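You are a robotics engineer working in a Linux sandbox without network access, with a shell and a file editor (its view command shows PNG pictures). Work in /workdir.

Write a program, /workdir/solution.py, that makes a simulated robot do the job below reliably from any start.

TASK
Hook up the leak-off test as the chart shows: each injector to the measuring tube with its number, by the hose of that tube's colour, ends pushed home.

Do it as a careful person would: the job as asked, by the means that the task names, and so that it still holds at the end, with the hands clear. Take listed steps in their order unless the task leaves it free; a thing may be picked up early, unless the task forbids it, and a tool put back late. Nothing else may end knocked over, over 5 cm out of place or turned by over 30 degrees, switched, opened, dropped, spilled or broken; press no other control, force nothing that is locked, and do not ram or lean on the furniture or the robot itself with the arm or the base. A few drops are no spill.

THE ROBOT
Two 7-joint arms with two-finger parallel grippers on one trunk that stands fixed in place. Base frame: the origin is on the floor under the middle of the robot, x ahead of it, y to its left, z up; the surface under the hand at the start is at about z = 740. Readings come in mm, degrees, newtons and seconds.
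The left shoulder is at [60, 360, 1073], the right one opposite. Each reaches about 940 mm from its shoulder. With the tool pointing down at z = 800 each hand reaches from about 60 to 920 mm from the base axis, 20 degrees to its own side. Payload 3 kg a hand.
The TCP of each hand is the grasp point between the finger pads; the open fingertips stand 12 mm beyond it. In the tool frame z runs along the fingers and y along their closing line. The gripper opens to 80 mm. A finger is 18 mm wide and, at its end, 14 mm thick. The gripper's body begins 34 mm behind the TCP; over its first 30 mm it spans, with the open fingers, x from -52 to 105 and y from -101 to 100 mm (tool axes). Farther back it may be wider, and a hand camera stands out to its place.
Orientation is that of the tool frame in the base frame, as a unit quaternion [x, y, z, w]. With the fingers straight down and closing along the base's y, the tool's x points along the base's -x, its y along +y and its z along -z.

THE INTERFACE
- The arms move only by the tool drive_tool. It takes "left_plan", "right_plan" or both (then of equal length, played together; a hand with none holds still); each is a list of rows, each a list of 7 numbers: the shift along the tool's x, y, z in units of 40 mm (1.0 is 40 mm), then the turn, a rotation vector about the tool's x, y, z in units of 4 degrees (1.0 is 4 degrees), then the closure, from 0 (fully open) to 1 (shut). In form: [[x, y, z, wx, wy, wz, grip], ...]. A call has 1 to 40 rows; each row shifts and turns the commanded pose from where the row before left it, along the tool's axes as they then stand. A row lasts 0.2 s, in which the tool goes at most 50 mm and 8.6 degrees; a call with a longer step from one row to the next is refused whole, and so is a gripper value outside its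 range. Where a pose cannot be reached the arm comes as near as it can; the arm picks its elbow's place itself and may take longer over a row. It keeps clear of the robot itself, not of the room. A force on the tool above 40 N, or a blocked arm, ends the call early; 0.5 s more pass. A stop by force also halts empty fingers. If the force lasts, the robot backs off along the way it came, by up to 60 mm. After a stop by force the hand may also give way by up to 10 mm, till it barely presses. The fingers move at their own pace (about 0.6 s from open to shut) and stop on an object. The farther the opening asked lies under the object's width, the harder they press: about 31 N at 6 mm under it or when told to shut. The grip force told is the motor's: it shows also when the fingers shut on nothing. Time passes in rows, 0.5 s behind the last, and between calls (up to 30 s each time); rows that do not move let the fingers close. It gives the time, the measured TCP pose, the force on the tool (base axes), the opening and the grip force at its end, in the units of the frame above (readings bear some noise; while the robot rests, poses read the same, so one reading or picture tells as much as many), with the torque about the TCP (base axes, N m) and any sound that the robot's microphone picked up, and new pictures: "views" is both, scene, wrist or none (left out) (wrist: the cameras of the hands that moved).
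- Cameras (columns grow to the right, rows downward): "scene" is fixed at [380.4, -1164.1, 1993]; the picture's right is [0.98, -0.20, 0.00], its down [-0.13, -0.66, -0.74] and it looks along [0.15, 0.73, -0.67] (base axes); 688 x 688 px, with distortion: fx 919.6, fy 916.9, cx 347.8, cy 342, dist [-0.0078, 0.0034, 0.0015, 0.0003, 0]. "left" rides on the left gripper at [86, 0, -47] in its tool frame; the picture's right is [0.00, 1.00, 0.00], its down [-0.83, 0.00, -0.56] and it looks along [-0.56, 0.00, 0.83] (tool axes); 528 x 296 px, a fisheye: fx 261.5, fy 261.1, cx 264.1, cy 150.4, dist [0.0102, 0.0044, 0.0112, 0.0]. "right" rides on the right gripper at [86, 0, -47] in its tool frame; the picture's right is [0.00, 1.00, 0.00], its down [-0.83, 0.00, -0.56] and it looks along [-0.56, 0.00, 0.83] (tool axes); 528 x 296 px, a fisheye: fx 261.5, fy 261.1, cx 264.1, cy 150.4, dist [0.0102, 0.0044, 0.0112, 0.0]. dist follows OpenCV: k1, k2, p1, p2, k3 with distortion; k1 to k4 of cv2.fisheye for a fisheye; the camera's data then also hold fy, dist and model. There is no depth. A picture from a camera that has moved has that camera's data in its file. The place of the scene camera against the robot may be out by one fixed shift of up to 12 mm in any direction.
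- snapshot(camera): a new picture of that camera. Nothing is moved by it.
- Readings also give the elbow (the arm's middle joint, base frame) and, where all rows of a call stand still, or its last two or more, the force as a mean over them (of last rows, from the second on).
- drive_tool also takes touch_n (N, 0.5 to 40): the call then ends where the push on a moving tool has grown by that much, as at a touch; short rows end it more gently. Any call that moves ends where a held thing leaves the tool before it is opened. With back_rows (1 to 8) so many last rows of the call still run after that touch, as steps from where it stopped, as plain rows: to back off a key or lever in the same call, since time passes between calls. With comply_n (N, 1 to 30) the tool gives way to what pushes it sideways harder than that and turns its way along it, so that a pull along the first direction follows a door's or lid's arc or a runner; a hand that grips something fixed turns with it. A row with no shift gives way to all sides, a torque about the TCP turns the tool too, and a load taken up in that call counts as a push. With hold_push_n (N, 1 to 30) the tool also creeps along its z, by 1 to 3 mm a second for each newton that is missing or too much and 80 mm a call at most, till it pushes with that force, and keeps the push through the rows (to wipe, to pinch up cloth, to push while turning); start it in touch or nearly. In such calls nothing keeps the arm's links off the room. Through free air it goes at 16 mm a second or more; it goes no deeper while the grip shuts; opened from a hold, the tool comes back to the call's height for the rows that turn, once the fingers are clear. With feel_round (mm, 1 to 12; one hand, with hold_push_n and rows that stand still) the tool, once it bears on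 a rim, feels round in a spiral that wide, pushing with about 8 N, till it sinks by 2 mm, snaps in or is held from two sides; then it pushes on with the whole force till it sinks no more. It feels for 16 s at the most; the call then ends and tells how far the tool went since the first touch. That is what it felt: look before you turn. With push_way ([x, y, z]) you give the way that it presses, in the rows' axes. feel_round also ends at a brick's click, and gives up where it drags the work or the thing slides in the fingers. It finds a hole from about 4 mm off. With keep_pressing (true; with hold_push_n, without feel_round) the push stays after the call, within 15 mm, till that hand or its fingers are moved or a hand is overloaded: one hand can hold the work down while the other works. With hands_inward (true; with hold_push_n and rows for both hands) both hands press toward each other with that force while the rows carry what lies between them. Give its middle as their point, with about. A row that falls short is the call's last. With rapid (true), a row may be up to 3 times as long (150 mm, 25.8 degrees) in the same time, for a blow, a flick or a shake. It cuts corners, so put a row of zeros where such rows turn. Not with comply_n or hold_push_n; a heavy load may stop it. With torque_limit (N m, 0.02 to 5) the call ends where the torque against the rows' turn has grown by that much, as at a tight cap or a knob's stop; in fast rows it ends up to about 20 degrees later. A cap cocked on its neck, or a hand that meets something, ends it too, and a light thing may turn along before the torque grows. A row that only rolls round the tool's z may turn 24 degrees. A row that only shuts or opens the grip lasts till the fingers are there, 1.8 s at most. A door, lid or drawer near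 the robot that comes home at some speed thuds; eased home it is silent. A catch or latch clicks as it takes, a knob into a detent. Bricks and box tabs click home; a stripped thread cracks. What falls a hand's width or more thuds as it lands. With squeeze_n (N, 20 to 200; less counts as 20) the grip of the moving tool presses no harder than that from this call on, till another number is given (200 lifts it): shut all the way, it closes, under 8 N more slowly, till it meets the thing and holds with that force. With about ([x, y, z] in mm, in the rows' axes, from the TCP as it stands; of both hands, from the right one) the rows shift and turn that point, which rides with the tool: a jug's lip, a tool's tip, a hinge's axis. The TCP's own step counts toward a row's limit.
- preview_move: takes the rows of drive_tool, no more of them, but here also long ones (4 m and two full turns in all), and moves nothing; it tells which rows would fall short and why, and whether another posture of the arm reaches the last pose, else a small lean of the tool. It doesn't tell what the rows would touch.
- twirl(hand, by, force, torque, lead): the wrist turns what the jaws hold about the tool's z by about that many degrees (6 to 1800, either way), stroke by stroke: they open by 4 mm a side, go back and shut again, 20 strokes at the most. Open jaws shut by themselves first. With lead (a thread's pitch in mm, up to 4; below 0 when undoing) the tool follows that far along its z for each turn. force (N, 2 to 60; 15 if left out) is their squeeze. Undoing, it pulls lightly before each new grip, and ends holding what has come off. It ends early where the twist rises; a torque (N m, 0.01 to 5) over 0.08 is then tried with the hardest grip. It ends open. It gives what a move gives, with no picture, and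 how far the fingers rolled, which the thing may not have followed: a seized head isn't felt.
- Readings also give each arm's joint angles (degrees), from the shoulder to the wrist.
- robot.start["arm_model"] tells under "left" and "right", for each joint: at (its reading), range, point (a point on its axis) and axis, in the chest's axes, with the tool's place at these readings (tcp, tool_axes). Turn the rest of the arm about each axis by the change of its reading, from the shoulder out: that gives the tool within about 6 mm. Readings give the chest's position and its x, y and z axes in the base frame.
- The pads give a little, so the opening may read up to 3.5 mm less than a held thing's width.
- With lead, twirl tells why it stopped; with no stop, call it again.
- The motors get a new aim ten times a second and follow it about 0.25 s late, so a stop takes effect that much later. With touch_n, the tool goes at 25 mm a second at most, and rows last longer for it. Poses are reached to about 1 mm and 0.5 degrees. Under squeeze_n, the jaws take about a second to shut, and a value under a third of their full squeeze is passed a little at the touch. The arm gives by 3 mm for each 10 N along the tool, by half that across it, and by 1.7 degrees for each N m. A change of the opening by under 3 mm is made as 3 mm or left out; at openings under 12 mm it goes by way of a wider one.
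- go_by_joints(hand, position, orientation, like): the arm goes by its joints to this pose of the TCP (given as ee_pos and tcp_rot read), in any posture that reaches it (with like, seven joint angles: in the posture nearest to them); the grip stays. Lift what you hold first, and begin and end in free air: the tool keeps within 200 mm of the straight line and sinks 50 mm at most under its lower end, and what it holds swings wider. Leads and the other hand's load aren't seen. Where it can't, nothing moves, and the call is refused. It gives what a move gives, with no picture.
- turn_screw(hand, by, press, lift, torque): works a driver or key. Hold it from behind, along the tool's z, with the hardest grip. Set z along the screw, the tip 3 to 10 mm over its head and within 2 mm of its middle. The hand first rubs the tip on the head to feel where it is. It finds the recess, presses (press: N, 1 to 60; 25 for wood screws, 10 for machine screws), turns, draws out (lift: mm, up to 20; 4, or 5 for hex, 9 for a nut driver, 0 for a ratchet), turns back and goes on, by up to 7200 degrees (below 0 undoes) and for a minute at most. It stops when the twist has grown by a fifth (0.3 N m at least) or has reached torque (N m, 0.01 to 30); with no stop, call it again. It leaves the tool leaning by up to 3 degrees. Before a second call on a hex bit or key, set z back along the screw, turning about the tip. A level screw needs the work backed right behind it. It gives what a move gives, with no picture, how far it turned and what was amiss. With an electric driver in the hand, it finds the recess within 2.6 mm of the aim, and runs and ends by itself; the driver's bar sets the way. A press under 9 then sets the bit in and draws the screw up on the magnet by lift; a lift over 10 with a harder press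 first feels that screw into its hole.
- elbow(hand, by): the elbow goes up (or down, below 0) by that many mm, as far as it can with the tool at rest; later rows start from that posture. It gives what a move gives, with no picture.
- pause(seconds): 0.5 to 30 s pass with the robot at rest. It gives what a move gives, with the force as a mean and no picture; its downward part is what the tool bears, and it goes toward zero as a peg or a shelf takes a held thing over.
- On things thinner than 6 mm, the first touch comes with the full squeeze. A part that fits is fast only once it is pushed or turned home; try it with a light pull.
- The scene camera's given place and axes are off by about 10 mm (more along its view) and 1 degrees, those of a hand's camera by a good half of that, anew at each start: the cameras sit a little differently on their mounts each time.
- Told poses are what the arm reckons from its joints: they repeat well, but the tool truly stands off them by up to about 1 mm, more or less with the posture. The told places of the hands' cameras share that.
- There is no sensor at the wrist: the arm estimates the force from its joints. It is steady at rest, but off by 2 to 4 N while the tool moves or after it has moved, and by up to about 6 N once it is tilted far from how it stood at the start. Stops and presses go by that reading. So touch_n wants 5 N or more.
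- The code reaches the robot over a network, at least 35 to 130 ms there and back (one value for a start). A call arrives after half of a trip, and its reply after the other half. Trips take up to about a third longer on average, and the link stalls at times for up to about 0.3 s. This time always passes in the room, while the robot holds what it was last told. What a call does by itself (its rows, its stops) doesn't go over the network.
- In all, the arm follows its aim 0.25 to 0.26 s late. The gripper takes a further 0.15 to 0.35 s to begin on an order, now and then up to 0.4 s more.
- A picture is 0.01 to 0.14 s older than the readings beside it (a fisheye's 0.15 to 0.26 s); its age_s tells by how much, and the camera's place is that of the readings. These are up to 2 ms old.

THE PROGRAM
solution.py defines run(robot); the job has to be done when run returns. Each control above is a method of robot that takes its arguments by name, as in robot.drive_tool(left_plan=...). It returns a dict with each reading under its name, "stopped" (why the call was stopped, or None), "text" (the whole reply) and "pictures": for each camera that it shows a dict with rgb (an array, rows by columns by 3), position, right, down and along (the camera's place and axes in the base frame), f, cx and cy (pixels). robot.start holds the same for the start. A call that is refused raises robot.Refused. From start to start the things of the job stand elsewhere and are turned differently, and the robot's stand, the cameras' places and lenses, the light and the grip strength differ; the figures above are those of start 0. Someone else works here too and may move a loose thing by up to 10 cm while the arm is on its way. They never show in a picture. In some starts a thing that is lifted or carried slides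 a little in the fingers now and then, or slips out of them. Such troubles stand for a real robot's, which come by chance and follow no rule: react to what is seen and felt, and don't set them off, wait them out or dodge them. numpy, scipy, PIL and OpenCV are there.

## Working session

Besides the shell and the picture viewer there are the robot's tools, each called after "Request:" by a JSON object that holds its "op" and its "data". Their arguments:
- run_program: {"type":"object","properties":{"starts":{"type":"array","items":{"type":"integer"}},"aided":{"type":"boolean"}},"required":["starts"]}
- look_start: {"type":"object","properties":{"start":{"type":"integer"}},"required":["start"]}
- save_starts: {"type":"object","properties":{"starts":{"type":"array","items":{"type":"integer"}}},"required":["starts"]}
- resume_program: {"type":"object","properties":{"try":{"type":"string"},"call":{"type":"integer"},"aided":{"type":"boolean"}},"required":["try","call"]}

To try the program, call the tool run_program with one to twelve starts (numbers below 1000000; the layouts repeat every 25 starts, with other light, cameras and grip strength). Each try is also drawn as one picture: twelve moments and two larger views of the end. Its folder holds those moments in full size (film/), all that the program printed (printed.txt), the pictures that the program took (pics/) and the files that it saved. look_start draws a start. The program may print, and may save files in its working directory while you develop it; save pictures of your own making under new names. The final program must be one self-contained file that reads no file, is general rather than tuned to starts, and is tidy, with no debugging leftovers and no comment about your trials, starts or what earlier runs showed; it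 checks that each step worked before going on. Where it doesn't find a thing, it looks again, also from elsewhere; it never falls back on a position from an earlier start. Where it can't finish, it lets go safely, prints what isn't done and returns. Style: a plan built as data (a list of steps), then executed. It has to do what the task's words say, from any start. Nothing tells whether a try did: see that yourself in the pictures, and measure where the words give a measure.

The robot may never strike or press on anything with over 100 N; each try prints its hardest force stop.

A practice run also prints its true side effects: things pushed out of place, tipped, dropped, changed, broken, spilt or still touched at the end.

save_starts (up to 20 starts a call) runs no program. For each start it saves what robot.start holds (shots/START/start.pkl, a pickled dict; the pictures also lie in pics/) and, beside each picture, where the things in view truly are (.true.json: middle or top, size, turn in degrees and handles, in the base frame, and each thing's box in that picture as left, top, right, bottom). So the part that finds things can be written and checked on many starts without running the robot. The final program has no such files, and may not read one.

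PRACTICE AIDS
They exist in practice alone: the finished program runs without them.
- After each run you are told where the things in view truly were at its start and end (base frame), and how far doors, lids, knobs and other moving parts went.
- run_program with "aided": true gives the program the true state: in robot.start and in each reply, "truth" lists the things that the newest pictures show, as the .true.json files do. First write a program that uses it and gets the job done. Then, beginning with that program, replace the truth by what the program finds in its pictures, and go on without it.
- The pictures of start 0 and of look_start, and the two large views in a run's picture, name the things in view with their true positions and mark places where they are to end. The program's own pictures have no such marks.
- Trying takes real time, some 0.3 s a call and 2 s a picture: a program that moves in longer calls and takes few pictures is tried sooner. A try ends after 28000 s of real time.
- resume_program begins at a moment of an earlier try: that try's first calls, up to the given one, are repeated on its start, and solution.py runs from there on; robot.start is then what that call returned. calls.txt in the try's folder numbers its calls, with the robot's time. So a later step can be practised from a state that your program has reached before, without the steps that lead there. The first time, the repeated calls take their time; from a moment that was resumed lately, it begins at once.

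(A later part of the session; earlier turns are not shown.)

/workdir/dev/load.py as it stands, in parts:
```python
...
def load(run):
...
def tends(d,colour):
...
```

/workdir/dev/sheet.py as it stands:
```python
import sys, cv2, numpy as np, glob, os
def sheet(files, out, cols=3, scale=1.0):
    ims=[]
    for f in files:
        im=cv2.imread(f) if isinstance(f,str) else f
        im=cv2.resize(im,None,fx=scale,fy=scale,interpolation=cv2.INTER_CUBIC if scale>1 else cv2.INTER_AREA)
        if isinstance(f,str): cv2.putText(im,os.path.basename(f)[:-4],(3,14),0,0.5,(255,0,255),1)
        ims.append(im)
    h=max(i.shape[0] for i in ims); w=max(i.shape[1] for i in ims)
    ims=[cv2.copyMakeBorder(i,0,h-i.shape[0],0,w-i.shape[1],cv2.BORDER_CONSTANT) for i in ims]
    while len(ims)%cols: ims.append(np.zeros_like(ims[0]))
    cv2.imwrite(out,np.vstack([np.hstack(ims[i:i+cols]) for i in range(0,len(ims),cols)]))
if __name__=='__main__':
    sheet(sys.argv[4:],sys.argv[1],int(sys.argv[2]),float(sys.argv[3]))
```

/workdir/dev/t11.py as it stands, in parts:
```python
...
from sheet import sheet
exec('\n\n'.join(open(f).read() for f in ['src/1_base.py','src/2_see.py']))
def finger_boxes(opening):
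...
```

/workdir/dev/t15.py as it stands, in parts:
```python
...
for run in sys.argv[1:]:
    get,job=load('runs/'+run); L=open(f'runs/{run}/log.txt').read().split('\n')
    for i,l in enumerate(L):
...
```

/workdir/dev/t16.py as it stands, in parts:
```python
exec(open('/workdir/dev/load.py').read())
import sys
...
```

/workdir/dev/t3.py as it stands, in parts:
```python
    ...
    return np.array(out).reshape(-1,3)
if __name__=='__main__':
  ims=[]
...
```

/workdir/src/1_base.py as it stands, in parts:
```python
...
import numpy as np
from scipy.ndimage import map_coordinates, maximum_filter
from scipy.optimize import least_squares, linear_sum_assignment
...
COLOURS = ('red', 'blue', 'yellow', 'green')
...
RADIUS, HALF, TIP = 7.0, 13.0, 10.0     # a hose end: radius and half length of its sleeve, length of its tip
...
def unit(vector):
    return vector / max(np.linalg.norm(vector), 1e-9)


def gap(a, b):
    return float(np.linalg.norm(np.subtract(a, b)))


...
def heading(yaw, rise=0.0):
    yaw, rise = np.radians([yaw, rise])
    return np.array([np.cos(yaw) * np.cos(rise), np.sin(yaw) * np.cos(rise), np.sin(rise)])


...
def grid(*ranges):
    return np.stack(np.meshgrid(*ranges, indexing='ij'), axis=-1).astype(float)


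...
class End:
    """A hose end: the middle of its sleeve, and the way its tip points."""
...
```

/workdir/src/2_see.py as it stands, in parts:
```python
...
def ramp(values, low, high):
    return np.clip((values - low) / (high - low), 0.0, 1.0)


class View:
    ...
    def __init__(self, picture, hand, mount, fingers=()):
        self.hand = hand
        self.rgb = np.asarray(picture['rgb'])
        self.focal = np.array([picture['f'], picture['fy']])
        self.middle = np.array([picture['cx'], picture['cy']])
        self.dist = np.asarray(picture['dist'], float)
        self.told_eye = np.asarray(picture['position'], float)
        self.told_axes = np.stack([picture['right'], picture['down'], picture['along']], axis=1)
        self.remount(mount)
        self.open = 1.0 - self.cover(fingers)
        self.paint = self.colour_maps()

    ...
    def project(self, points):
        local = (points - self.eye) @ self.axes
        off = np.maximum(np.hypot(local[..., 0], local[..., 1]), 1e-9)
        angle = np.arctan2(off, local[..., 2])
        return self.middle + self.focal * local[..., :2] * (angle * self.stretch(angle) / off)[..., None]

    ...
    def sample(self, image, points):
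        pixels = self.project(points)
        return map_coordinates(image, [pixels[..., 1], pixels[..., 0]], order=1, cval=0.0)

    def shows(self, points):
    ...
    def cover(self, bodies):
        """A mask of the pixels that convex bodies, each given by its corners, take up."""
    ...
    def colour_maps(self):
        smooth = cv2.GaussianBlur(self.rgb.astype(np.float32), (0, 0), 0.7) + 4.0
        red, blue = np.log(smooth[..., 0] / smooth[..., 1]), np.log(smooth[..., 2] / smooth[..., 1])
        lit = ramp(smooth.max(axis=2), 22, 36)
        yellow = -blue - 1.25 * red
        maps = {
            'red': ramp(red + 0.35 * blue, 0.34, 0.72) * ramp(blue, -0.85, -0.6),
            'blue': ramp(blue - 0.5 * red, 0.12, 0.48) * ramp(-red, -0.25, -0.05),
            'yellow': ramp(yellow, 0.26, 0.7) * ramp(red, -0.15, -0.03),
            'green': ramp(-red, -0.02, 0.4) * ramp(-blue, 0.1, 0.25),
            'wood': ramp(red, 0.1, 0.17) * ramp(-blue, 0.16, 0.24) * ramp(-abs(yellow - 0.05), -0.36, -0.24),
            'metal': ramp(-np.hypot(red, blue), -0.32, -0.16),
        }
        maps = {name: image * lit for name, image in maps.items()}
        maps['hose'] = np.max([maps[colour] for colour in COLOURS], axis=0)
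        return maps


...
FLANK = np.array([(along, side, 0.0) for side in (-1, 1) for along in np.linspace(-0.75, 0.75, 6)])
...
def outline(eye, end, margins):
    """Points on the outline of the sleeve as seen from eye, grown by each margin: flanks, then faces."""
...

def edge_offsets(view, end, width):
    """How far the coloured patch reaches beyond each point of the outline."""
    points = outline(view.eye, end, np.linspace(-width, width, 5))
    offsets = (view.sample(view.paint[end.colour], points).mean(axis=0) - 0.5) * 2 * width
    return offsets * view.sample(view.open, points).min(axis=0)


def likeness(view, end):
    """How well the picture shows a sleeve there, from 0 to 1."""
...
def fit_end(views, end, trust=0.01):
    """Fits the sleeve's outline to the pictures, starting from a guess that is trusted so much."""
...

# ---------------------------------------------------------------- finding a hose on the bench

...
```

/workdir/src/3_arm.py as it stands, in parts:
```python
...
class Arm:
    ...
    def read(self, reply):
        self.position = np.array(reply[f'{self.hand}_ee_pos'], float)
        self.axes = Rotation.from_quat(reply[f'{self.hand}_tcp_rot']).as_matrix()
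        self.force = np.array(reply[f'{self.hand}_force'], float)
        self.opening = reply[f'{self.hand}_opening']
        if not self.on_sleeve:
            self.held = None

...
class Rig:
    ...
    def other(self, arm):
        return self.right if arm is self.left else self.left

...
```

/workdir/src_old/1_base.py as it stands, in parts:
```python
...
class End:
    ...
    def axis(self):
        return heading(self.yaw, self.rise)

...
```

```bash
cd /workdir && grep -E "trial|XX" runs/016_start9/log.txt | cut -c1-330 | sed -E 's/^#[0-9]+ [0-9]+s trial//; s/ s0.00//g; s/, /,/g'
```

```text
 0 0 0  End(r [2.6,-0.0,8.3] [78,0,63]) 8.6/10/z1 8.3/20/z2
 0 2 0  End(r [2.6,-0.0,8.2] [78,0,63]) 8.4/8/z1 8.1/14/z2
 0 -2 0  End(r [3.0,-0.0,8.1] [78,0,63]) 9.4/12/z2 9.4/20/z3
 0 0 2  End(r [2.7,-0.0,8.9] [78,0,63]) 9.2/9/z1 9.2/18/z2
 0 0 -2  End(r [2.2,-0.0,8.6] [78,0,63]) 7.9/6/z0 5.9/9/z1 5.3/15/z1 2.4/17/z1 0.3/18/z2SNAP
 0 3 0  End(r [2.1,-0.0,8.7] [79,0,61]) 9.6/9/z2 9.6/18/z3
 0 -3 0  End(r [2.8,-0.0,8.9] [78,0,63]) 9.1/11/z3 9.1/19/z4
 0 0 3  End(r [2.1,-0.0,8.8] [79,0,61]) 9.7/12/z2
 0 0 -3  End(r [1.9,-0.0,8.4] [83,0,55]) 7.9/7/z1 6.1/12/z2 5.5/16/z3 2.8/18/z3 0.5/19/z4SNAP
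 7 0 0 rock End(r [2.5,-0.0,8.1] [83,0,55]) 9.0/10/z1 8.5/16/z2
 -7 0 0 rock End(r [2.6,-0.0,8.2] [84,0,54]) 7.7/5/z2 7.5/12/z4 5.0/17/z4 4.1/22/z5 3.9/31/z7 r6:-0.1/19/z5SNAP
 12 0 0 rock End(r [2.7,-0.0,8.0] [85,0,53]) 8.3/10/z2 8.1/16/z3
 -12 0 0 rock End(r [2.8,-0.0,8.0] [85,0,53]) 7.3/4/z0 6.9/11/z2 4.8/17/z4 3.9/24/z5 3.9/31/z6 r6:3.1/28/z5 r-6:2.7/27/z-0 r12:-1.3/14/z2SNAP
 12 2 0 rock End(r [1.4,-0.0,7.8] [88,0,48]) 8.6/8/z-0 7.7/15/z0
 12 -2 0 rock End(r [1.2,-0.0,7.4] [88,0,47]) 9.5/10/z2 9.5/18/z3
 12 0 0 regrip End(r [1.4,-0.0,7.7] [88,0,47]) 8.4/5/z0 8.0/14/z3
 -12 0 0 regrip End(r [1.2,-0.0,7.4] [88,0,47]) 7.5/3/z0 7.4/12/z2 5.1/17/z4 4.2/22/z6 4.2/30/z8 ease 4.3/1/z0 open End(r [1.3,-0.0,7.5] [88,0,47]) shut End(r [1.3,-0.0,7.5] [88,0,47]) 4.3/4/z1 4.3/10/z2 4.2/19/z5 4.1/28/z6
 18 0 0 regrip End(r [1.9,-0.0,7.5] [88,0,47]) 8.6/10/z1 8.5/19/z3
```

```bash
cd /workdir
cat > dev/t18.py <<'E'
exec(open('/workdir/dev/load.py').read())
import sys
def takes(runs):
    """(run, colour, far view numbers, close view numbers, rough End, outcome)"""
    for run in runs:
        get,job=load('runs/'+run); L=open(f'runs/{run}/log.txt').read().split('\n')
        for i,l in enumerate(L):
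            m=re.match(r'#(\d+) \S+\s+-> spot_end End\((.) \[(.*?)\] \[(.*?)\]',l)
            if not m: continue
            n=int(m[1]); col=[c for c in COLOURS if c[0]==m[2]][0]
            res=[x for x in L[i+1:] if 'took' in x or 'XX take' in x][0]; hi=int(res.split()[0][1:])
            yield run,get,col,n,[k for k in get.V if n<k<=hi],End(col,np.array(eval(m[3])),unit(np.array(eval(m[4]))/100)),'took' in res
RUNS=[f'014_start{s}' for s in (0,3,9,13,16,22)]
def true_at(get,n,col,near):
    E=tends(get.V[n],col); return min(E,key=lambda e:gap(e[0],near)) if E else (np.zeros(3),None,-1)
if __name__=='__main__':
  for run,get,col,n,ns,rough,ok in takes(RUNS):
    if ok or len(ns)<2: continue
    V=[get(k) for k in ns]; end=fit_end(V[:2],rough); s=f'{run[9:]} {n} {col[0]}'
    for j in range(1,len(V)):
        if j>1: end=fit_end(V[:j+1],end); end.score=likeness(V[j],end)
        c,a,t=true_at(get,ns[j],col,end.centre)
        s+=f' | {(end.centre-c).round().astype(int).tolist()} t{np.degrees(np.arccos(-end.axis[2])):.0f}/{t} s{end.score:.2f}'
    print(s.replace(', ',','))
E
time python3 dev/t18.py
```

```text
0 136 r | [-1,0,1] t44/45 s0.91 | [-1,-1,2] t44/45 s0.82 | [-4,19,2] t44/45 s0.42
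0 155 r | [0,-1,1] t45/44 s0.87 | [0,-1,1] t46/44 s0.82 | [-6,16,-1] t50/44 s0.49
0 174 r | [-1,0,1] t44/45 s0.99 | [-1,0,1] t45/45 s0.82 | [0,21,-1] t45/44 s0.49
0 207 r | [0,0,1] t44/44 s0.92 | [0,0,1] t44/44 s0.82 | [-3,20,0] t45/44 s0.33
3 258 y | [6,1,67] t14/3 s0.24
3 293 y | [-31,-60,-23] t33/6 s0.00
3 308 y | [-1,-1,0] t6/6 s0.99 | [-1,-1,1] t8/6 s0.80 | [-1,-1,1] t10/6 s0.38
9 304 b | [-1,0,-1] t8/9 s1.00 | [-1,0,-1] t9/9 s0.82 | [-1,0,-1] t9/9 s0.35
9 323 b | [-1,0,0] t9/9 s1.00 | [-1,0,0] t8/9 s0.75 | [-1,0,0] t9/9 s0.32
9 354 b | [-2,0,0] t9/9 s1.00 | [-2,0,0] t8/9 s0.92 | [-2,0,0] t8/9 s0.35
9 373 b | [-1,1,0] t9/9 s1.00 | [0,1,0] t8/9 s0.82 | [0,1,0] t9/9 s0.31
9 426 y | [14,1,-5] t25/3 s0.04
9 523 y | [0,2,-1] t48/28 s0.61 | [0,2,0] t48/28 s0.29
9 587 y | [0,1,0] t43/41 s0.88 | [-1,0,0] t42/41 s0.89 | [-1,1,1] t42/41 s0.32
9 686 g | [42,18,6] t4/4 s0.02
9 762 g | [0,-1,0] t49/47 s0.92 | [0,-1,0] t49/47 s0.38
9 779 g | [0,0,0] t50/47 s0.88 | [1,-1,1] t53/47 s0.17
13 108 r | [-11,73,83] t30/21 s0.00
13 186 b | [-7,13,-4] t7/11 s0.38
13 353 y | [1,1,-1] t21/4 s0.74 | [0,2,-1] t19/3 s0.82 | [-1,1,0] t18/3 s0.40
13 450 y | [0,0,1] t28/29 s0.78 | [-1,1,1] t28/29 s0.51
13 467 y | [0,0,0] t26/29 s0.79 | [0,1,0] t28/29 s0.39
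13 484 y | [0,-3,0] t25/29 s0.68 | [0,-3,0] t25/29 s0.42
13 501 y | [0,1,0] t28/29 s0.71 | [0,1,1] t25/29 s0.44
13 559 g | [-1,1,-1] t36/13 s0.78 | [-1,-1,0] t22/13 s0.81 | [-4,-22,1] t22/12 s0.41
16 380 y | [0,0,-2] t38/36 s0.84 | [-1,0,-1] t40/36 s0.82 | [-1,0,-1] t40/36 s0.24
16 399 y | [-1,1,-1] t42/36 s0.78 | [-1,0,-1] t41/36 s0.92 | [-1,-1,0] t42/36 s0.50
16 418 y | [-1,0,-1] t40/36 s0.90 | [-1,0,0] t41/36 s0.93 | [-1,-1,0] t42/36 s0.44
22 257 y | [-1,0,-1] t2/3 s0.92 | [0,0,-1] t9/3 s0.41
real	0m6.893s
user	0m6.335s
sys	0m0.250s
```

```bash
cd /workdir && cat > dev/t19.py <<'E'
exec(open('/workdir/dev/t18.py').read().split("if __name__")[0])
def crop(v,end,k=3,w=110):
    u=v.project(end.centre); M=np.array([[k,0,w-k*u[0]],[0,k,w*1.2-k*u[1]]],float); S=(2*w,int(w*2.4))
    a=cv2.warpAffine(v.rgb[:,:,::-1],M,S,flags=cv2.INTER_CUBIC); b=cv2.warpAffine(np.dstack([v.paint[end.colour]*255]*2+[v.paint[end.colour]*255*v.open+120*(1-v.open)]).astype(np.uint8),M,S)
    for p in v.project(outline(v.eye,end,np.array([0.0]))[0]):
        for im in (a,b): cv2.circle(im,tuple((M@[*p,1]).round().astype(int).tolist()),1,(255,0,255),-1)
    return np.hstack([a,b])
if __name__=='__main__':
  ims=[]
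  for run,get,col,n,ns,rough,ok in takes(RUNS):
    if f'{run[9:]}:{n}' not in sys.argv: continue
    V=[get(k) for k in ns[:4]]; end=fit_end(V,fit_end(V[:2],rough))
    ims+=[crop(v,end) for v in V]+[np.zeros((9,9,3),np.uint8)]*(4-len(V))
  sheet(ims,'v/a.png',4,1.0)
E
python3 dev/t19.py 9:304 13:353 13:559 9:523
```

```text
(no output)
```

View /workdir/v/a.png

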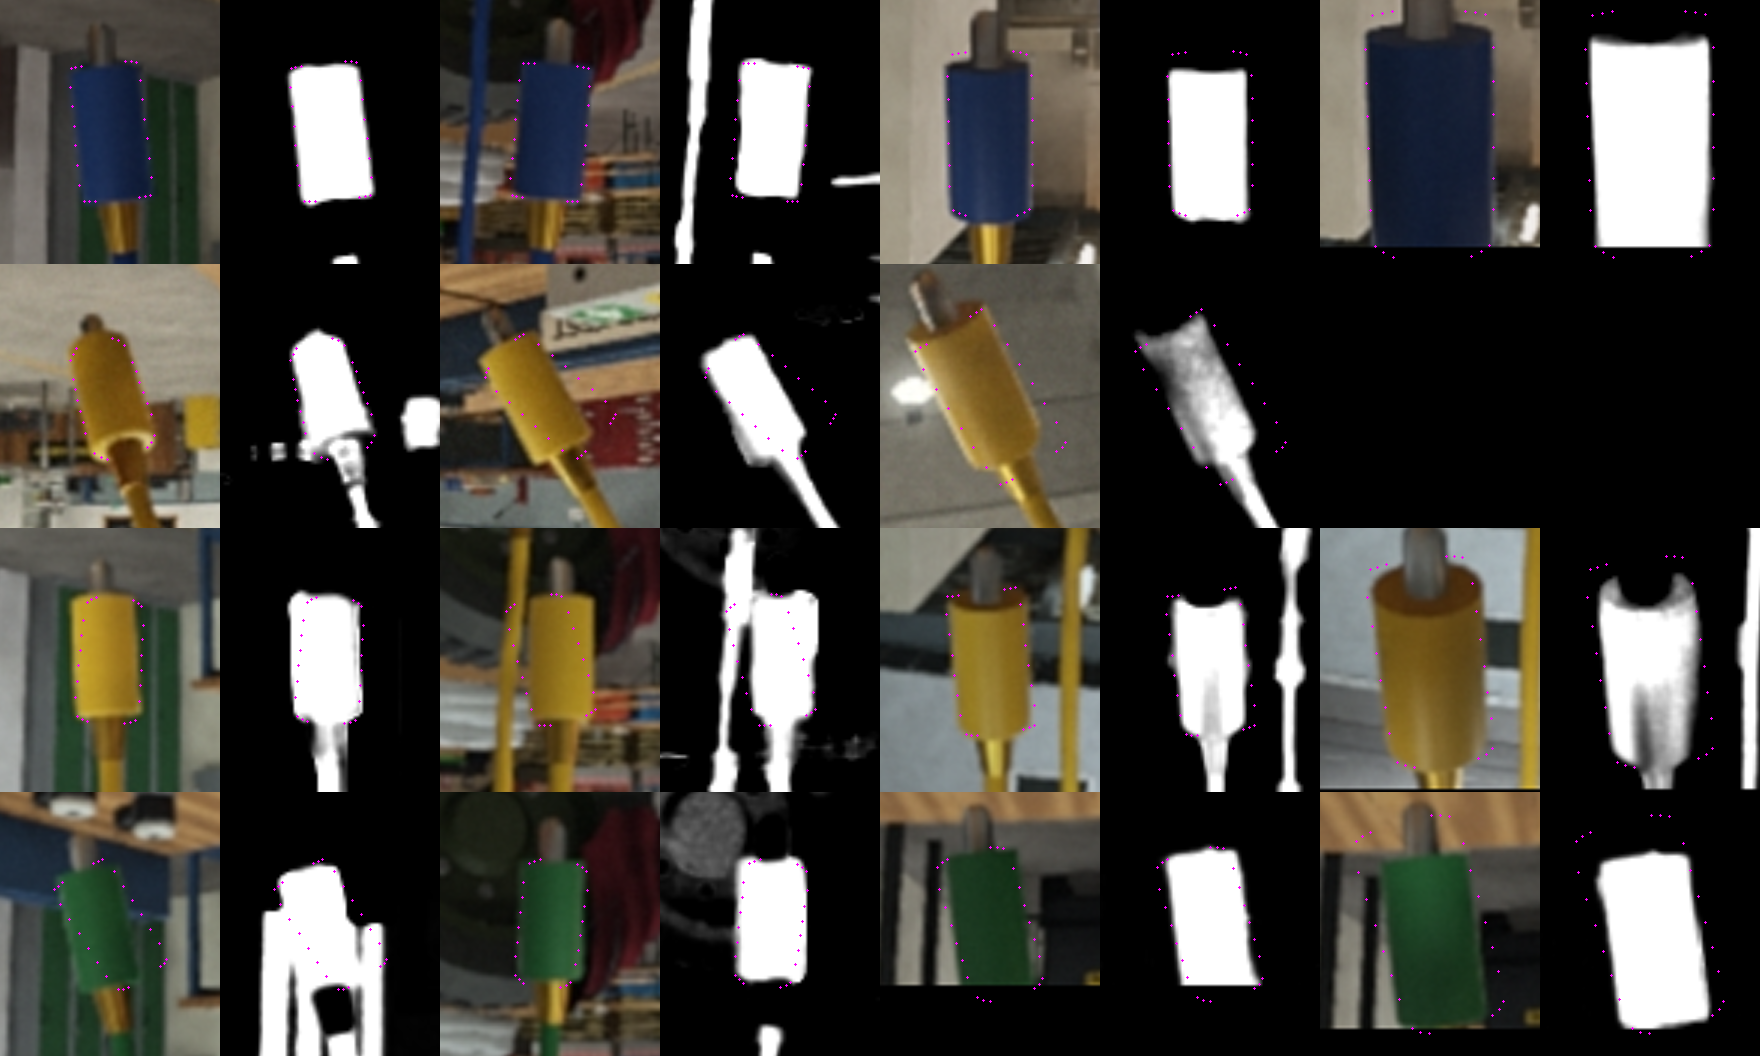

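```bash
cd /workdir && cp -r src src_v3 && python3 - <<'E'
s=open('src/2_see.py').read()
a=s.index('def edge_offsets'); b=s.index('# ---------------------------------------------------------------- finding a hose on the bench')
new='''def edges(view, end, width):
    """Looks for the sleeve's edge within width of each point of its outline.

    Returns how far outside the points it lies, and how clear it is there, from 0 to 1.
    """
    pixel = max(gap(view.eye, end.centre) / view.focal[0], 0.5)
    reach = int(width / pixel + 0.5) + 3
    margins = np.arange(-reach, reach + 1) * pixel
    *rgb, paint, free = view.sample(view.layers(end.colour), outline(view.eye, end, margins)).transpose(2, 0, 1)
    rgb = np.stack(rgb, axis=-1)
    step = np.linalg.norm(rgb[4:-2] - rgb[2:-4], axis=-1) / (np.linalg.norm(rgb[:3].mean(axis=0), axis=-1) + 40)
    inside = np.maximum(paint[:-6], paint[1:-5])
    strength = step * inside * (1 - 0.75 * paint[6:]) * free.min(axis=0) + 1e-3
    weights = strength ** 3
    return margins[3:-3] @ weights / weights.sum(axis=0), ramp(strength.max(axis=0), 0.02, 0.14)


def likeness(view, end, width=1.0):
    """How well the picture shows a sleeve there, from 0 to 1."""
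    parts = edges(view, end, width)[1].reshape(4, -1).mean(axis=1)
    core = view.sample(view.paint[end.colour], outline(view.eye, end, np.array([-3.5]))).mean()
    return float((parts.mean() * 0.7 + np.sort(parts)[1] * 0.3) * ramp(core, 0.2, 0.7))


def fit_end(views, end, trust=0.02):
    """Fits the sleeve's outline to the pictures, starting from a guess that is trusted so much."""
    across = np.linalg.svd(end.axis[None])[2][1:]

    def shaped(x):
        return End(end.colour, end.centre + x[:3], unit(end.axis + x[3:] @ across / HALF))

    def drawn(x, margin=0.0):
        return np.vstack([view.project(outline(view.eye, shaped(x), np.array([margin]))[0]) for view in views])

    x, prior = np.zeros(5), trust * np.diag([1, 1, 1, 3, 3])
    for width in (5, 4, 3, 2, 1.5, 1.5):
        offsets, clarity = np.hstack([edges(view, shaped(x), width) for view in views])
        points = drawn(x)
        normals = outward(drawn(x, 1.0) - points, len(views))
        slopes = np.stack([((drawn(x + change) - points) * normals).sum(axis=1) for change in np.eye(5)], axis=1)
        offsets = offsets * ((drawn(x, 1.0) - points) * normals).sum(axis=1)
        change = np.zeros(5)
        for _ in range(5):
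            weights = np.sqrt(clarity / (1 + ((slopes @ change - offsets) / (0.4 * width)) ** 2))
            change = np.linalg.lstsq(np.vstack([slopes * weights[:, None], prior]), np.hstack([offsets * weights, -prior @ x]))[0]
        x = x + change
    return replace(shaped(x), score=float(np.mean([likeness(view, shaped(x)) for view in views])))


def outward(shifts, count):
    return shifts / np.linalg.norm(shifts, axis=1, keepdims=True)


def dangling_ends(views, colour, middle, reach, step):
    """The ends of this colour that hang within reach of a point."""
    points = middle + grid(*[np.arange(-half, half + 1, step) for half in reach])
    votes = 0.0
    for view in views:
        mask = cv2.resize(view.paint[colour] * view.open, None, fx=2, fy=2) > 0.4
        depth = cv2.resize(cv2.distanceTransform(mask.astype(np.uint8), cv2.DIST_L2, 5) / 2, view.open.shape[::-1])
        radius = view.sample(depth, points) * np.linalg.norm(points - view.eye, axis=-1) / view.focal[0]
        votes = votes + ramp(radius, 2.5, 6.5) * (0.5 + 0.5 * ramp(-radius, -12, -9))
    votes = uniform_filter(votes, int(8 / step) * 2 + 1)
    peaks = (votes >= maximum_filter(votes, int(20 / step) | 1)) & (votes > 0.1)
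    axes = [-Z] + [heading(yaw, -58) for yaw in range(0, 360, 60)]
    ends = [fit_end(views, End(colour, centre, axis)) for centre in points[peaks][np.argsort(-votes[peaks])[:5]] for axis in axes]
    ends = sorted((end for end in ends if end.score > 0.5), key=lambda end: -end.score)
    return [end for i, end in enumerate(ends) if all(gap(end.centre, other.centre) > 20 for other in ends[:i])]


'''
s=s[:a]+new+s[b:]
s=s.replace('''        return map_coordinates(image, [pixels[..., 1], pixels[..., 0]], order=1, cval=0.0)
''','''        flat = np.resize(pixels.astype(np.float32), (pixels[..., 0].size // 1024 + 1, min(pixels[..., 0].size, 1024), 2))
        values = cv2.remap(image, flat, None, cv2.INTER_LINEAR).reshape(-1, *image.shape[2:])
        return values[:pixels[..., 0].size].reshape(*pixels.shape[:-1], *image.shape[2:])

    def layers(self, colour):
        if colour not in self._l: self._l[colour] = np.dstack([self.smooth, self.paint[colour], self.open]).astype(np.float32)
        return self._l[colour]
''').replace("self.open = 1.0 - self.cover(fingers)","self.open = 1.0 - self.cover(fingers); self._l = {}").replace("smooth = cv2.GaussianBlur(self.rgb.astype(np.float32), (0, 0), 0.7) + 4.0","smooth = self.smooth = cv2.GaussianBlur(self.rgb.astype(np.float32), (0, 0), 0.7) + 4.0")
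open('src/2_see.py','w').write(s)
s=open('src/1_base.py').read().replace('import map_coordinates, maximum_filter','import maximum_filter, uniform_filter'); open('src/1_base.py','w').write(s)
E
cat > dev/t20.py <<'E'
exec(open('/workdir/dev/t18.py').read().split("if __name__")[0])
res=[]; t0=time.time()
for run,get,col,n,ns,rough,ok in takes(sys.argv[1:] or RUNS):
    if len(ns)<2: continue
    V=[get(k) for k in ns]; c,a,t=true_at(get,ns[1],col,rough.centre); c0=true_at(get,ns[0],col,rough.centre)[0]
    E=dangling_ends(V[:2],col,rough.centre,(45,45,45),3); s=f'{run[9:]} {n} {col[0]} moved {gap(c,c0):.0f} far {gap(c,rough.centre):.0f}'
    if not E: print(s,'NONE'); continue
    end=E[0]; bad=False
    for j in range(1,min(len(V),3)):
        if j>1: end=fit_end(V[:j+1],end)
        tt=np.degrees(np.arccos(-end.axis[2])); s+=f' | {(end.centre-c).round().astype(int).tolist()} t{tt:.0f}/{t} s{end.score:.2f}'
    s+=f' last {likeness(V[-1],end,2.5):.2f}'
    res.append((*(end.centre-c),tt-t,end.score))
    if gap(end.centre,c)>2.5 or abs(tt-t)>4 or end.score<0.65: print(s.replace(', ',','))
res=np.array(res); print(len(res),'median',np.median(res,axis=0).round(2),'mad',(1.48*np.median(abs(res-np.median(res,axis=0)),axis=0)).round(2),time.time()-t0)
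E
python3 dev/t20.py
```

```text
0 55 r moved 0 far 3 | [0,0,1] t5/5 s0.98 | [0,0,0] t14/5 s0.97 last 0.97
0 155 r moved 0 far 2 | [0,-1,1] t53/44 s0.96 | [0,0,1] t49/44 s0.86 last 0.51
0 247 b moved 0 far 2 | [0,0,0] t9/2 s1.00 | [-1,0,0] t6/2 s0.99 last 0.85
0 267 b moved 6 far 8 | [-1,2,1] t9/7 s1.00 | [0,1,0] t14/7 s0.98 last 0.91
0 428 y moved 0 far 5 | [0,0,1] t30/26 s0.99 | [0,0,0] t33/26 s0.99 last 0.77
3 53 r moved 0 far 3 | [0,0,0] t13/6 s0.96 | [-1,-1,0] t23/6 s0.93 last 0.85
3 73 r moved 0 far 3 | [1,-1,-1] t3/2 s1.00 | [0,-1,-1] t9/2 s1.00 last 1.00
3 132 r moved 0 far 1 | [-1,-1,0] t51/44 s0.97 | [-1,-1,0] t51/44 s0.91 last 0.91
3 293 y moved 16 far 78 NONE
9 155 r moved 0 far 5 | [0,0,0] t50/44 s0.97 | [-1,0,0] t52/44 s0.98 last 0.74
9 233 r moved 0 far 5 | [0,-1,0] t52/53 s0.85 | [0,-2,-1] t58/53 s0.91 last 0.83
9 354 b moved 0 far 2 | [-2,1,1] t5/9 s1.00 | [-1,1,1] t4/9 s1.00 last 0.82
9 426 y moved 13 far 10 | [6,-14,2] t5/3 s1.00 last 1.00
9 686 g moved 24 far 33 | [-1,-3,-1] t9/4 s0.80 last 1.00
9 762 g moved 0 far 2 | [-1,0,0] t51/47 s1.00 | [0,1,0] t55/47 s0.64 last 0.15
9 779 g moved 0 far 3 | [0,0,-1] t51/47 s0.98 | [0,0,0] t57/47 s0.68 last 0.08
13 108 r moved 22 far 112 NONE
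13 225 b moved 0 far 4 | [0,1,0] t7/7 s1.00 | [-1,0,0] t19/7 s1.00 last 1.00
13 353 y moved 0 far 2 | [-12,58,-68] t6/4 s0.99 | [-12,58,-68] t6/4 s0.99 last 0.99
13 450 y moved 0 far 2 | [0,0,-1] t31/29 s0.98 | [0,0,0] t35/29 s0.96 last 1.00
13 467 y moved 0 far 2 | [0,0,0] t26/29 s0.99 | [0,0,0] t34/29 s0.97 last 0.96
13 484 y moved 7 far 4 | [1,-4,-1] t32/29 s0.92 | [1,-3,0] t22/29 s0.75 last 0.85
13 559 g moved 2 far 3 | [2,-5,1] t11/13 s0.91 | [1,-4,1] t15/13 s0.76 last 0.25
13 580 g moved 0 far 2 | [-2,0,0] t10/12 s0.99 | [-1,0,-1] t18/12 s0.95 last 0.85
16 75 r moved 0 far 2 | [-1,0,-1] t13/11 s1.00 | [-2,0,-1] t16/11 s1.00 last 0.85
16 234 b moved 2 far 5 | [-1,1,-2] t14/3 s1.00 | [-1,0,-1] t16/3 s0.98 last 0.94
16 312 y moved 1 far 3 | [-1,-1,-1] t4/2 s1.00 | [-1,-1,-1] t9/2 s1.00 last 0.70
16 478 g moved 0 far 2 | [-1,-1,0] t7/13 s0.96 | [-1,-1,0] t7/13 s0.96 last 0.88
22 55 r moved 1 far 10 | [2,1,1] t2/2 s1.00 | [1,1,1] t7/2 s1.00 last 0.96
22 149 b moved 0 far 3 | [0,-1,1] t4/5 s0.98 | [0,-1,1] t12/5 s0.96 last 1.00
22 173 b moved 0 far 3 | [0,0,-1] t9/2 s1.00 | [0,-1,0] t6/2 s1.00 last 1.00
22 237 y moved 1 far 3 | [-9,56,-75] t6/4 s0.88 | [-10,58,-76] t13/4 s0.91 last 0.95
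73 median [-0.52 -0.07 -0.17  2.39  0.98] mad [0.63 0.74 0.65 3.41 0.03] 27.240321397781372
```

```bash
cd /workdir && python3 - <<'E'
s=open('src/2_see.py').read()
s=s.replace('''        offsets = offsets * ((drawn''','''        slopes[np.tile(np.arange(24) >= len(FLANK), len(views)), 3:] = 0
        offsets = offsets * ((drawn''')
open('src/2_see.py','w').write(s)
s=open('dev/t20.py').read().replace("end=E[0]; bad","end=max(E,key=lambda e:e.score-gap(e.centre,rough.centre)/200); bad"); open('dev/t20.py','w').write(s)
E
python3 dev/t20.py
```

```text
0 55 r moved 0 far 3 | [0,0,1] t10/5 s0.97 | [0,0,0] t15/5 s0.86 last 0.91
0 75 r moved 0 far 2 | [-1,-1,0] t7/2 s0.99 | [-1,0,0] t14/2 s0.97 last 0.85
0 174 r moved 0 far 3 | [-1,0,1] t40/45 s1.00 | [-1,0,1] t38/45 s0.86 last 0.44
0 207 r moved 0 far 2 | [0,0,1] t47/44 s0.96 | [0,-1,1] t53/44 s0.79 last 0.38
0 247 b moved 0 far 2 | [0,0,0] t9/2 s1.00 | [0,0,0] t17/2 s0.83 last 0.85
0 267 b moved 6 far 8 | [-1,2,0] t14/7 s1.00 | [-1,2,1] t14/7 s1.00 last 0.88
0 428 y moved 0 far 5 | [-1,0,0] t24/26 s1.00 | [0,-1,0] t14/26 s0.91 last 0.97
3 53 r moved 0 far 3 | [0,0,0] t14/6 s0.96 | [-1,-1,-1] t18/6 s0.91 last 0.77
3 73 r moved 0 far 3 | [1,-1,-1] t3/2 s1.00 | [1,-1,-1] t12/2 s0.95 last 1.00
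3 132 r moved 0 far 1 | [0,0,-1] t47/44 s0.97 | [-1,-1,0] t52/44 s0.90 last 0.83
3 273 y moved 0 far 5 | [-1,-1,-1] t10/3 s1.00 | [0,0,-1] t19/3 s0.85 last 0.91
3 293 y moved 16 far 78 NONE
3 308 y moved 0 far 2 | [-1,-1,0] t9/6 s1.00 | [-1,-1,0] t11/6 s1.00 last 0.81
3 398 y moved 0 far 5 | [0,0,0] t33/31 s1.00 | [0,-1,0] t27/31 s1.00 last 0.91
9 55 r moved 1 far 2 | [-1,1,-1] t5/10 s0.93 | [0,0,-1] t15/10 s0.90 last 0.82
9 75 r moved 0 far 3 | [-1,0,0] t12/2 s0.95 | [-1,-1,0] t9/2 s0.96 last 0.82
9 155 r moved 0 far 5 | [0,0,0] t46/44 s0.97 | [-1,-1,0] t53/44 s0.94 last 0.75
9 304 b moved 0 far 2 | [-1,1,-1] t16/9 s1.00 | [-1,1,0] t19/9 s0.81 last 0.75
9 323 b moved 0 far 1 | [-1,0,0] t3/9 s1.00 | [-1,0,0] t14/9 s0.86 last 0.75
9 354 b moved 0 far 2 | [-2,1,0] t7/9 s1.00 | [-1,1,0] t20/9 s0.85 last 0.75
9 373 b moved 0 far 3 | [-2,0,-1] t8/9 s1.00 | [-1,1,0] t15/9 s0.82 last 0.74
9 426 y moved 13 far 10 | [6,-14,2] t14/3 s1.00 last 1.00
9 441 y moved 0 far 3 | [-1,0,0] t8/2 s1.00 | [-1,0,0] t14/2 s0.88 last 0.75
9 461 y moved 0 far 3 | [-1,1,0] t16/14 s1.00 | [-1,1,0] t20/14 s0.97 last 0.74
9 523 y moved 0 far 6 | [-1,-2,0] t25/28 s0.99 | [-1,-2,0] t22/28 s0.79 last 0.55
9 540 y moved 0 far 4 | [-1,0,-1] t19/28 s0.98 | [-1,0,0] t34/28 s0.97 last 0.59
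9 627 g moved 0 far 1 | [0,1,-1] t13/5 s1.00 | [0,1,-1] t14/5 s0.93 last 0.75
9 647 g moved 3 far 3 | [-1,-2,1] t8/2 s0.94 | [-1,-2,2] t15/2 s0.88 last 0.75
9 686 g moved 24 far 33 | [1,-5,-2] t18/4 s0.81 last 1.00
9 779 g moved 0 far 3 | [0,0,-1] t50/47 s0.98 | [1,-1,0] t55/47 s0.68 last 0.05
13 75 r moved 0 far 4 | [-1,-1,0] t34/33 s0.99 | [-1,-1,1] t40/33 s0.91 last 0.83
13 108 r moved 22 far 112 NONE
13 123 r moved 0 far 3 | [-1,1,-1] t17/19 s0.97 | [-1,1,-1] t7/19 s0.89 last 0.85
13 201 b moved 1 far 5 | [0,0,-2] t14/11 s1.00 | [0,0,-1] t25/11 s0.87 last 0.91
13 225 b moved 0 far 4 | [0,0,-1] t12/7 s1.00 | [-1,1,-1] t24/7 s0.81 last 1.00
13 353 y moved 0 far 2 | [-2,0,-1] t11/4 s0.96 | [-2,-1,-1] t16/4 s0.83 last 0.51
13 372 y moved 0 far 2 | [-1,1,-1] t11/4 s0.99 | [-1,0,-1] t19/4 s0.89 last 0.91
13 392 y moved 0 far 4 | [0,0,0] t8/2 s1.00 | [0,0,0] t19/2 s0.78 last 0.96
13 450 y moved 0 far 2 | [0,0,0] t25/29 s0.97 | [0,0,1] t17/29 s0.87 last 1.00
13 484 y moved 7 far 4 | [1,-4,-1] t30/29 s0.91 | [1,-2,0] t30/29 s0.74 last 0.90
13 501 y moved 1 far 3 | [1,0,0] t25/29 s0.96 | [1,1,1] t19/29 s0.87 last 1.00
13 539 g moved 1 far 9 | [0,0,-1] t12/2 s1.00 | [0,0,-1] t15/2 s1.00 last 1.00
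13 580 g moved 0 far 2 | [-2,0,0] t6/12 s0.99 | [-2,0,-1] t7/12 s0.88 last 0.82
16 55 r moved 1 far 10 | [1,-1,0] t13/3 s0.97 | [1,-1,0] t15/3 s0.95 last 0.91
16 75 r moved 0 far 2 | [-1,0,0] t18/11 s1.00 | [-2,0,-1] t19/11 s0.97 last 0.91
16 214 b moved 0 far 5 | [-1,0,-1] t10/11 s1.00 | [-1,0,-1] t20/11 s0.96 last 0.85
16 234 b moved 2 far 5 | [-1,1,-2] t9/3 s1.00 | [-1,1,-2] t10/3 s1.00 last 0.94
16 312 y moved 1 far 3 | [-1,-1,-1] t5/2 s1.00 | [-1,0,-1] t11/2 s0.95 last 0.85
16 332 y moved 0 far 1 | [0,0,0] t12/8 s1.00 | [0,0,0] t22/8 s0.90 last 0.91
16 399 y moved 0 far 5 | [-1,0,-1] t37/36 s0.99 | [0,0,0] t41/36 s1.00 last 0.75
16 458 g moved 1 far 9 | [0,-1,-1] t13/2 s1.00 | [0,-1,-1] t16/2 s0.99 last 0.91
22 55 r moved 1 far 10 | [2,1,1] t6/2 s1.00 | [1,1,1] t12/2 s0.90 last 0.94
22 149 b moved 0 far 3 | [0,-1,1] t8/5 s0.98 | [0,-1,1] t20/5 s0.86 last 0.99
22 173 b moved 0 far 3 | [0,0,-2] t7/2 s1.00 | [0,0,-1] t13/2 s0.88 last 1.00
73 median [-0.49 -0.2  -0.23  6.28  0.9 ] mad [0.67 0.71 0.81 7.92 0.08] 27.404195547103882
```

```bash
cd /workdir && python3 - <<'E'
s=open('src/2_see.py').read()
a=s.index('FLANK = '); b=s.index('def dangling_ends')
new='''def outline(eye, end):
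    """Points on the sleeve's outline as seen from eye, six on each flank and each face, and their normals."""
    side = unit(np.cross(end.axis, eye - end.centre))
    up = np.cross(side, end.axis)
    angles = np.radians([25, 40, 53, 127, 140, 155])[:, None]
    points = [end.centre + way * RADIUS * side + np.outer(np.linspace(-10, 10, 6), end.axis) for way in (-1, 1)]
    tangents = [np.tile(way * end.axis, (6, 1)) for way in (-1, 1)]
    for way in (-1, 1):
        rim = -up if way * (eye - end.centre) @ end.axis > HALF else up
        points.append(end.centre + way * HALF * end.axis + RADIUS * (np.cos(angles) * side + np.sin(angles) * rim))
        tangents.append(way * (np.sin(angles) * -side + np.cos(angles) * rim))
    points = np.vstack(points)
    normals = np.cross(np.vstack(tangents), eye - points)
    return points, normals / np.linalg.norm(normals, axis=1, keepdims=True)


def edges(view, end, width):
    """Looks for the sleeve's edge within width of each point of its outline.

    Returns how far outside the points it lies, and how clear it is there, from 0 to 1.
    """
    points, normals = outline(view.eye, end)
    pixel = max(gap(view.eye, end.centre) / view.focal[0], 0.5)
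    margins = np.arange(-round(width / pixel) - 3, round(width / pixel) + 4) * pixel
    values = view.sample(view.layers(end.colour), points + margins[:, None, None] * normals)
    rgb, paint, free = values[..., :3], values[..., 3], values[..., 4]
    step = np.linalg.norm(rgb[4:-2] - rgb[2:-4], axis=-1) / (np.linalg.norm(rgb[:3].mean(axis=0), axis=-1) + 40)
    strength = step * np.maximum(paint[:-6], paint[1:-5]) * (1 - 0.75 * paint[6:]) * free.min(axis=0) + 1e-3
    return margins[3:-3] @ strength ** 3 / np.sum(strength ** 3, axis=0), ramp(strength.max(axis=0), 0.02, 0.14)


def likeness(view, end, width=1.0):
    """How well the picture shows a sleeve there, from 0 to 1."""
    parts = edges(view, end, width)[1].reshape(4, -1).mean(axis=1)
    core = view.sample(view.paint[end.colour], (outline(view.eye, end)[0] + end.centre) / 2).mean()
    return float((parts.mean() * 0.7 + np.sort(parts)[1] * 0.3) * ramp(core, 0.2, 0.7))


def fit_end(views, end):
    """Fits the sleeve's outline to the pictures, starting from a guess."""
    for width in (5, 4, 3, 2, 1.5, 1.5):
        offsets, clarity = np.hstack([edges(view, end, width) for view in views])
        points, normals = np.hstack([outline(view.eye, end) for view in views])
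        across = np.linalg.svd(end.axis[None])[2][1:] / HALF
        slopes = np.hstack([normals, normals @ across.T * ((points - end.centre) @ end.axis)[:, None]])
        change = np.zeros(5)
        for _ in range(5):
            weights = clarity / (1 + ((slopes @ change - offsets) / (0.3 * width)) ** 2)
            change = np.linalg.solve(slopes.T * weights @ slopes + 0.05 * np.eye(5), slopes.T * weights @ offsets)
        end = End(end.colour, end.centre + change[:3], unit(end.axis + change[3:] @ across))
    return replace(end, score=float(np.mean([likeness(view, end) for view in views])))


'''
open('src/2_see.py','w').write(s[:a]+new+s[b:])
E
python3 - <<'E'
import sys; sys.path.insert(0,'/workdir/dev')
exec(open('/workdir/dev/load.py').read())
e=End('red',np.zeros(3),X); p,n=outline(np.array([30,0,100.]),e); print(np.round(((p-e.centre)*n).sum(1),1))
E
python3 dev/t20.py
```

```text
[ 7.   7.   7.   7.   7.   7.   7.   7.   7.   7.   7.   7.  13.7 14.6
 14.8 14.8 14.6 13.7 14.6 14.3 14.1 14.1 14.3 14.6]
0 267 b moved 6 far 8 | [-1,2,1] t7/7 s0.97 | [0,1,0] t16/7 s0.95 last 1.00
0 408 y moved 0 far 8 | [-1,-1,0] t32/29 s0.98 | [-1,-1,0] t37/29 s0.90 last 0.85
0 428 y moved 0 far 5 | [0,0,0] t29/26 s0.99 | [0,0,1] t30/26 s0.93 last 0.82
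3 53 r moved 0 far 3 | [-1,-1,-1] t14/6 s0.95 | [-1,-1,-1] t14/6 s0.95 last 0.85
3 258 y moved 0 far 72 NONE
3 293 y moved 16 far 78 NONE
9 426 y moved 13 far 10 | [6,-14,2] t6/3 s0.96 last 0.92
9 647 g moved 3 far 3 | [-2,0,0] t23/2 s0.77 | [-1,-2,0] t8/2 s0.82 last 0.82
9 686 g moved 24 far 33 | [0,-4,-1] t24/4 s0.75 last 1.00
13 108 r moved 22 far 112 NONE
13 484 y moved 7 far 4 | [1,-4,-1] t27/29 s0.81 | [1,-3,0] t25/29 s0.69 last 0.73
13 559 g moved 2 far 3 | [-1,2,-1] t39/13 s0.79 | [-1,2,-1] t37/13 s0.80 last 0.45
22 257 y moved 2 far 6 | [0,0,0] t3/3 s0.88 | [0,0,0] t9/3 s0.90 last 1.00
72 median [-0.48 -0.12 -0.23  1.22  0.95] mad [0.64 0.69 0.68 1.35 0.06] 16.208796977996826
```

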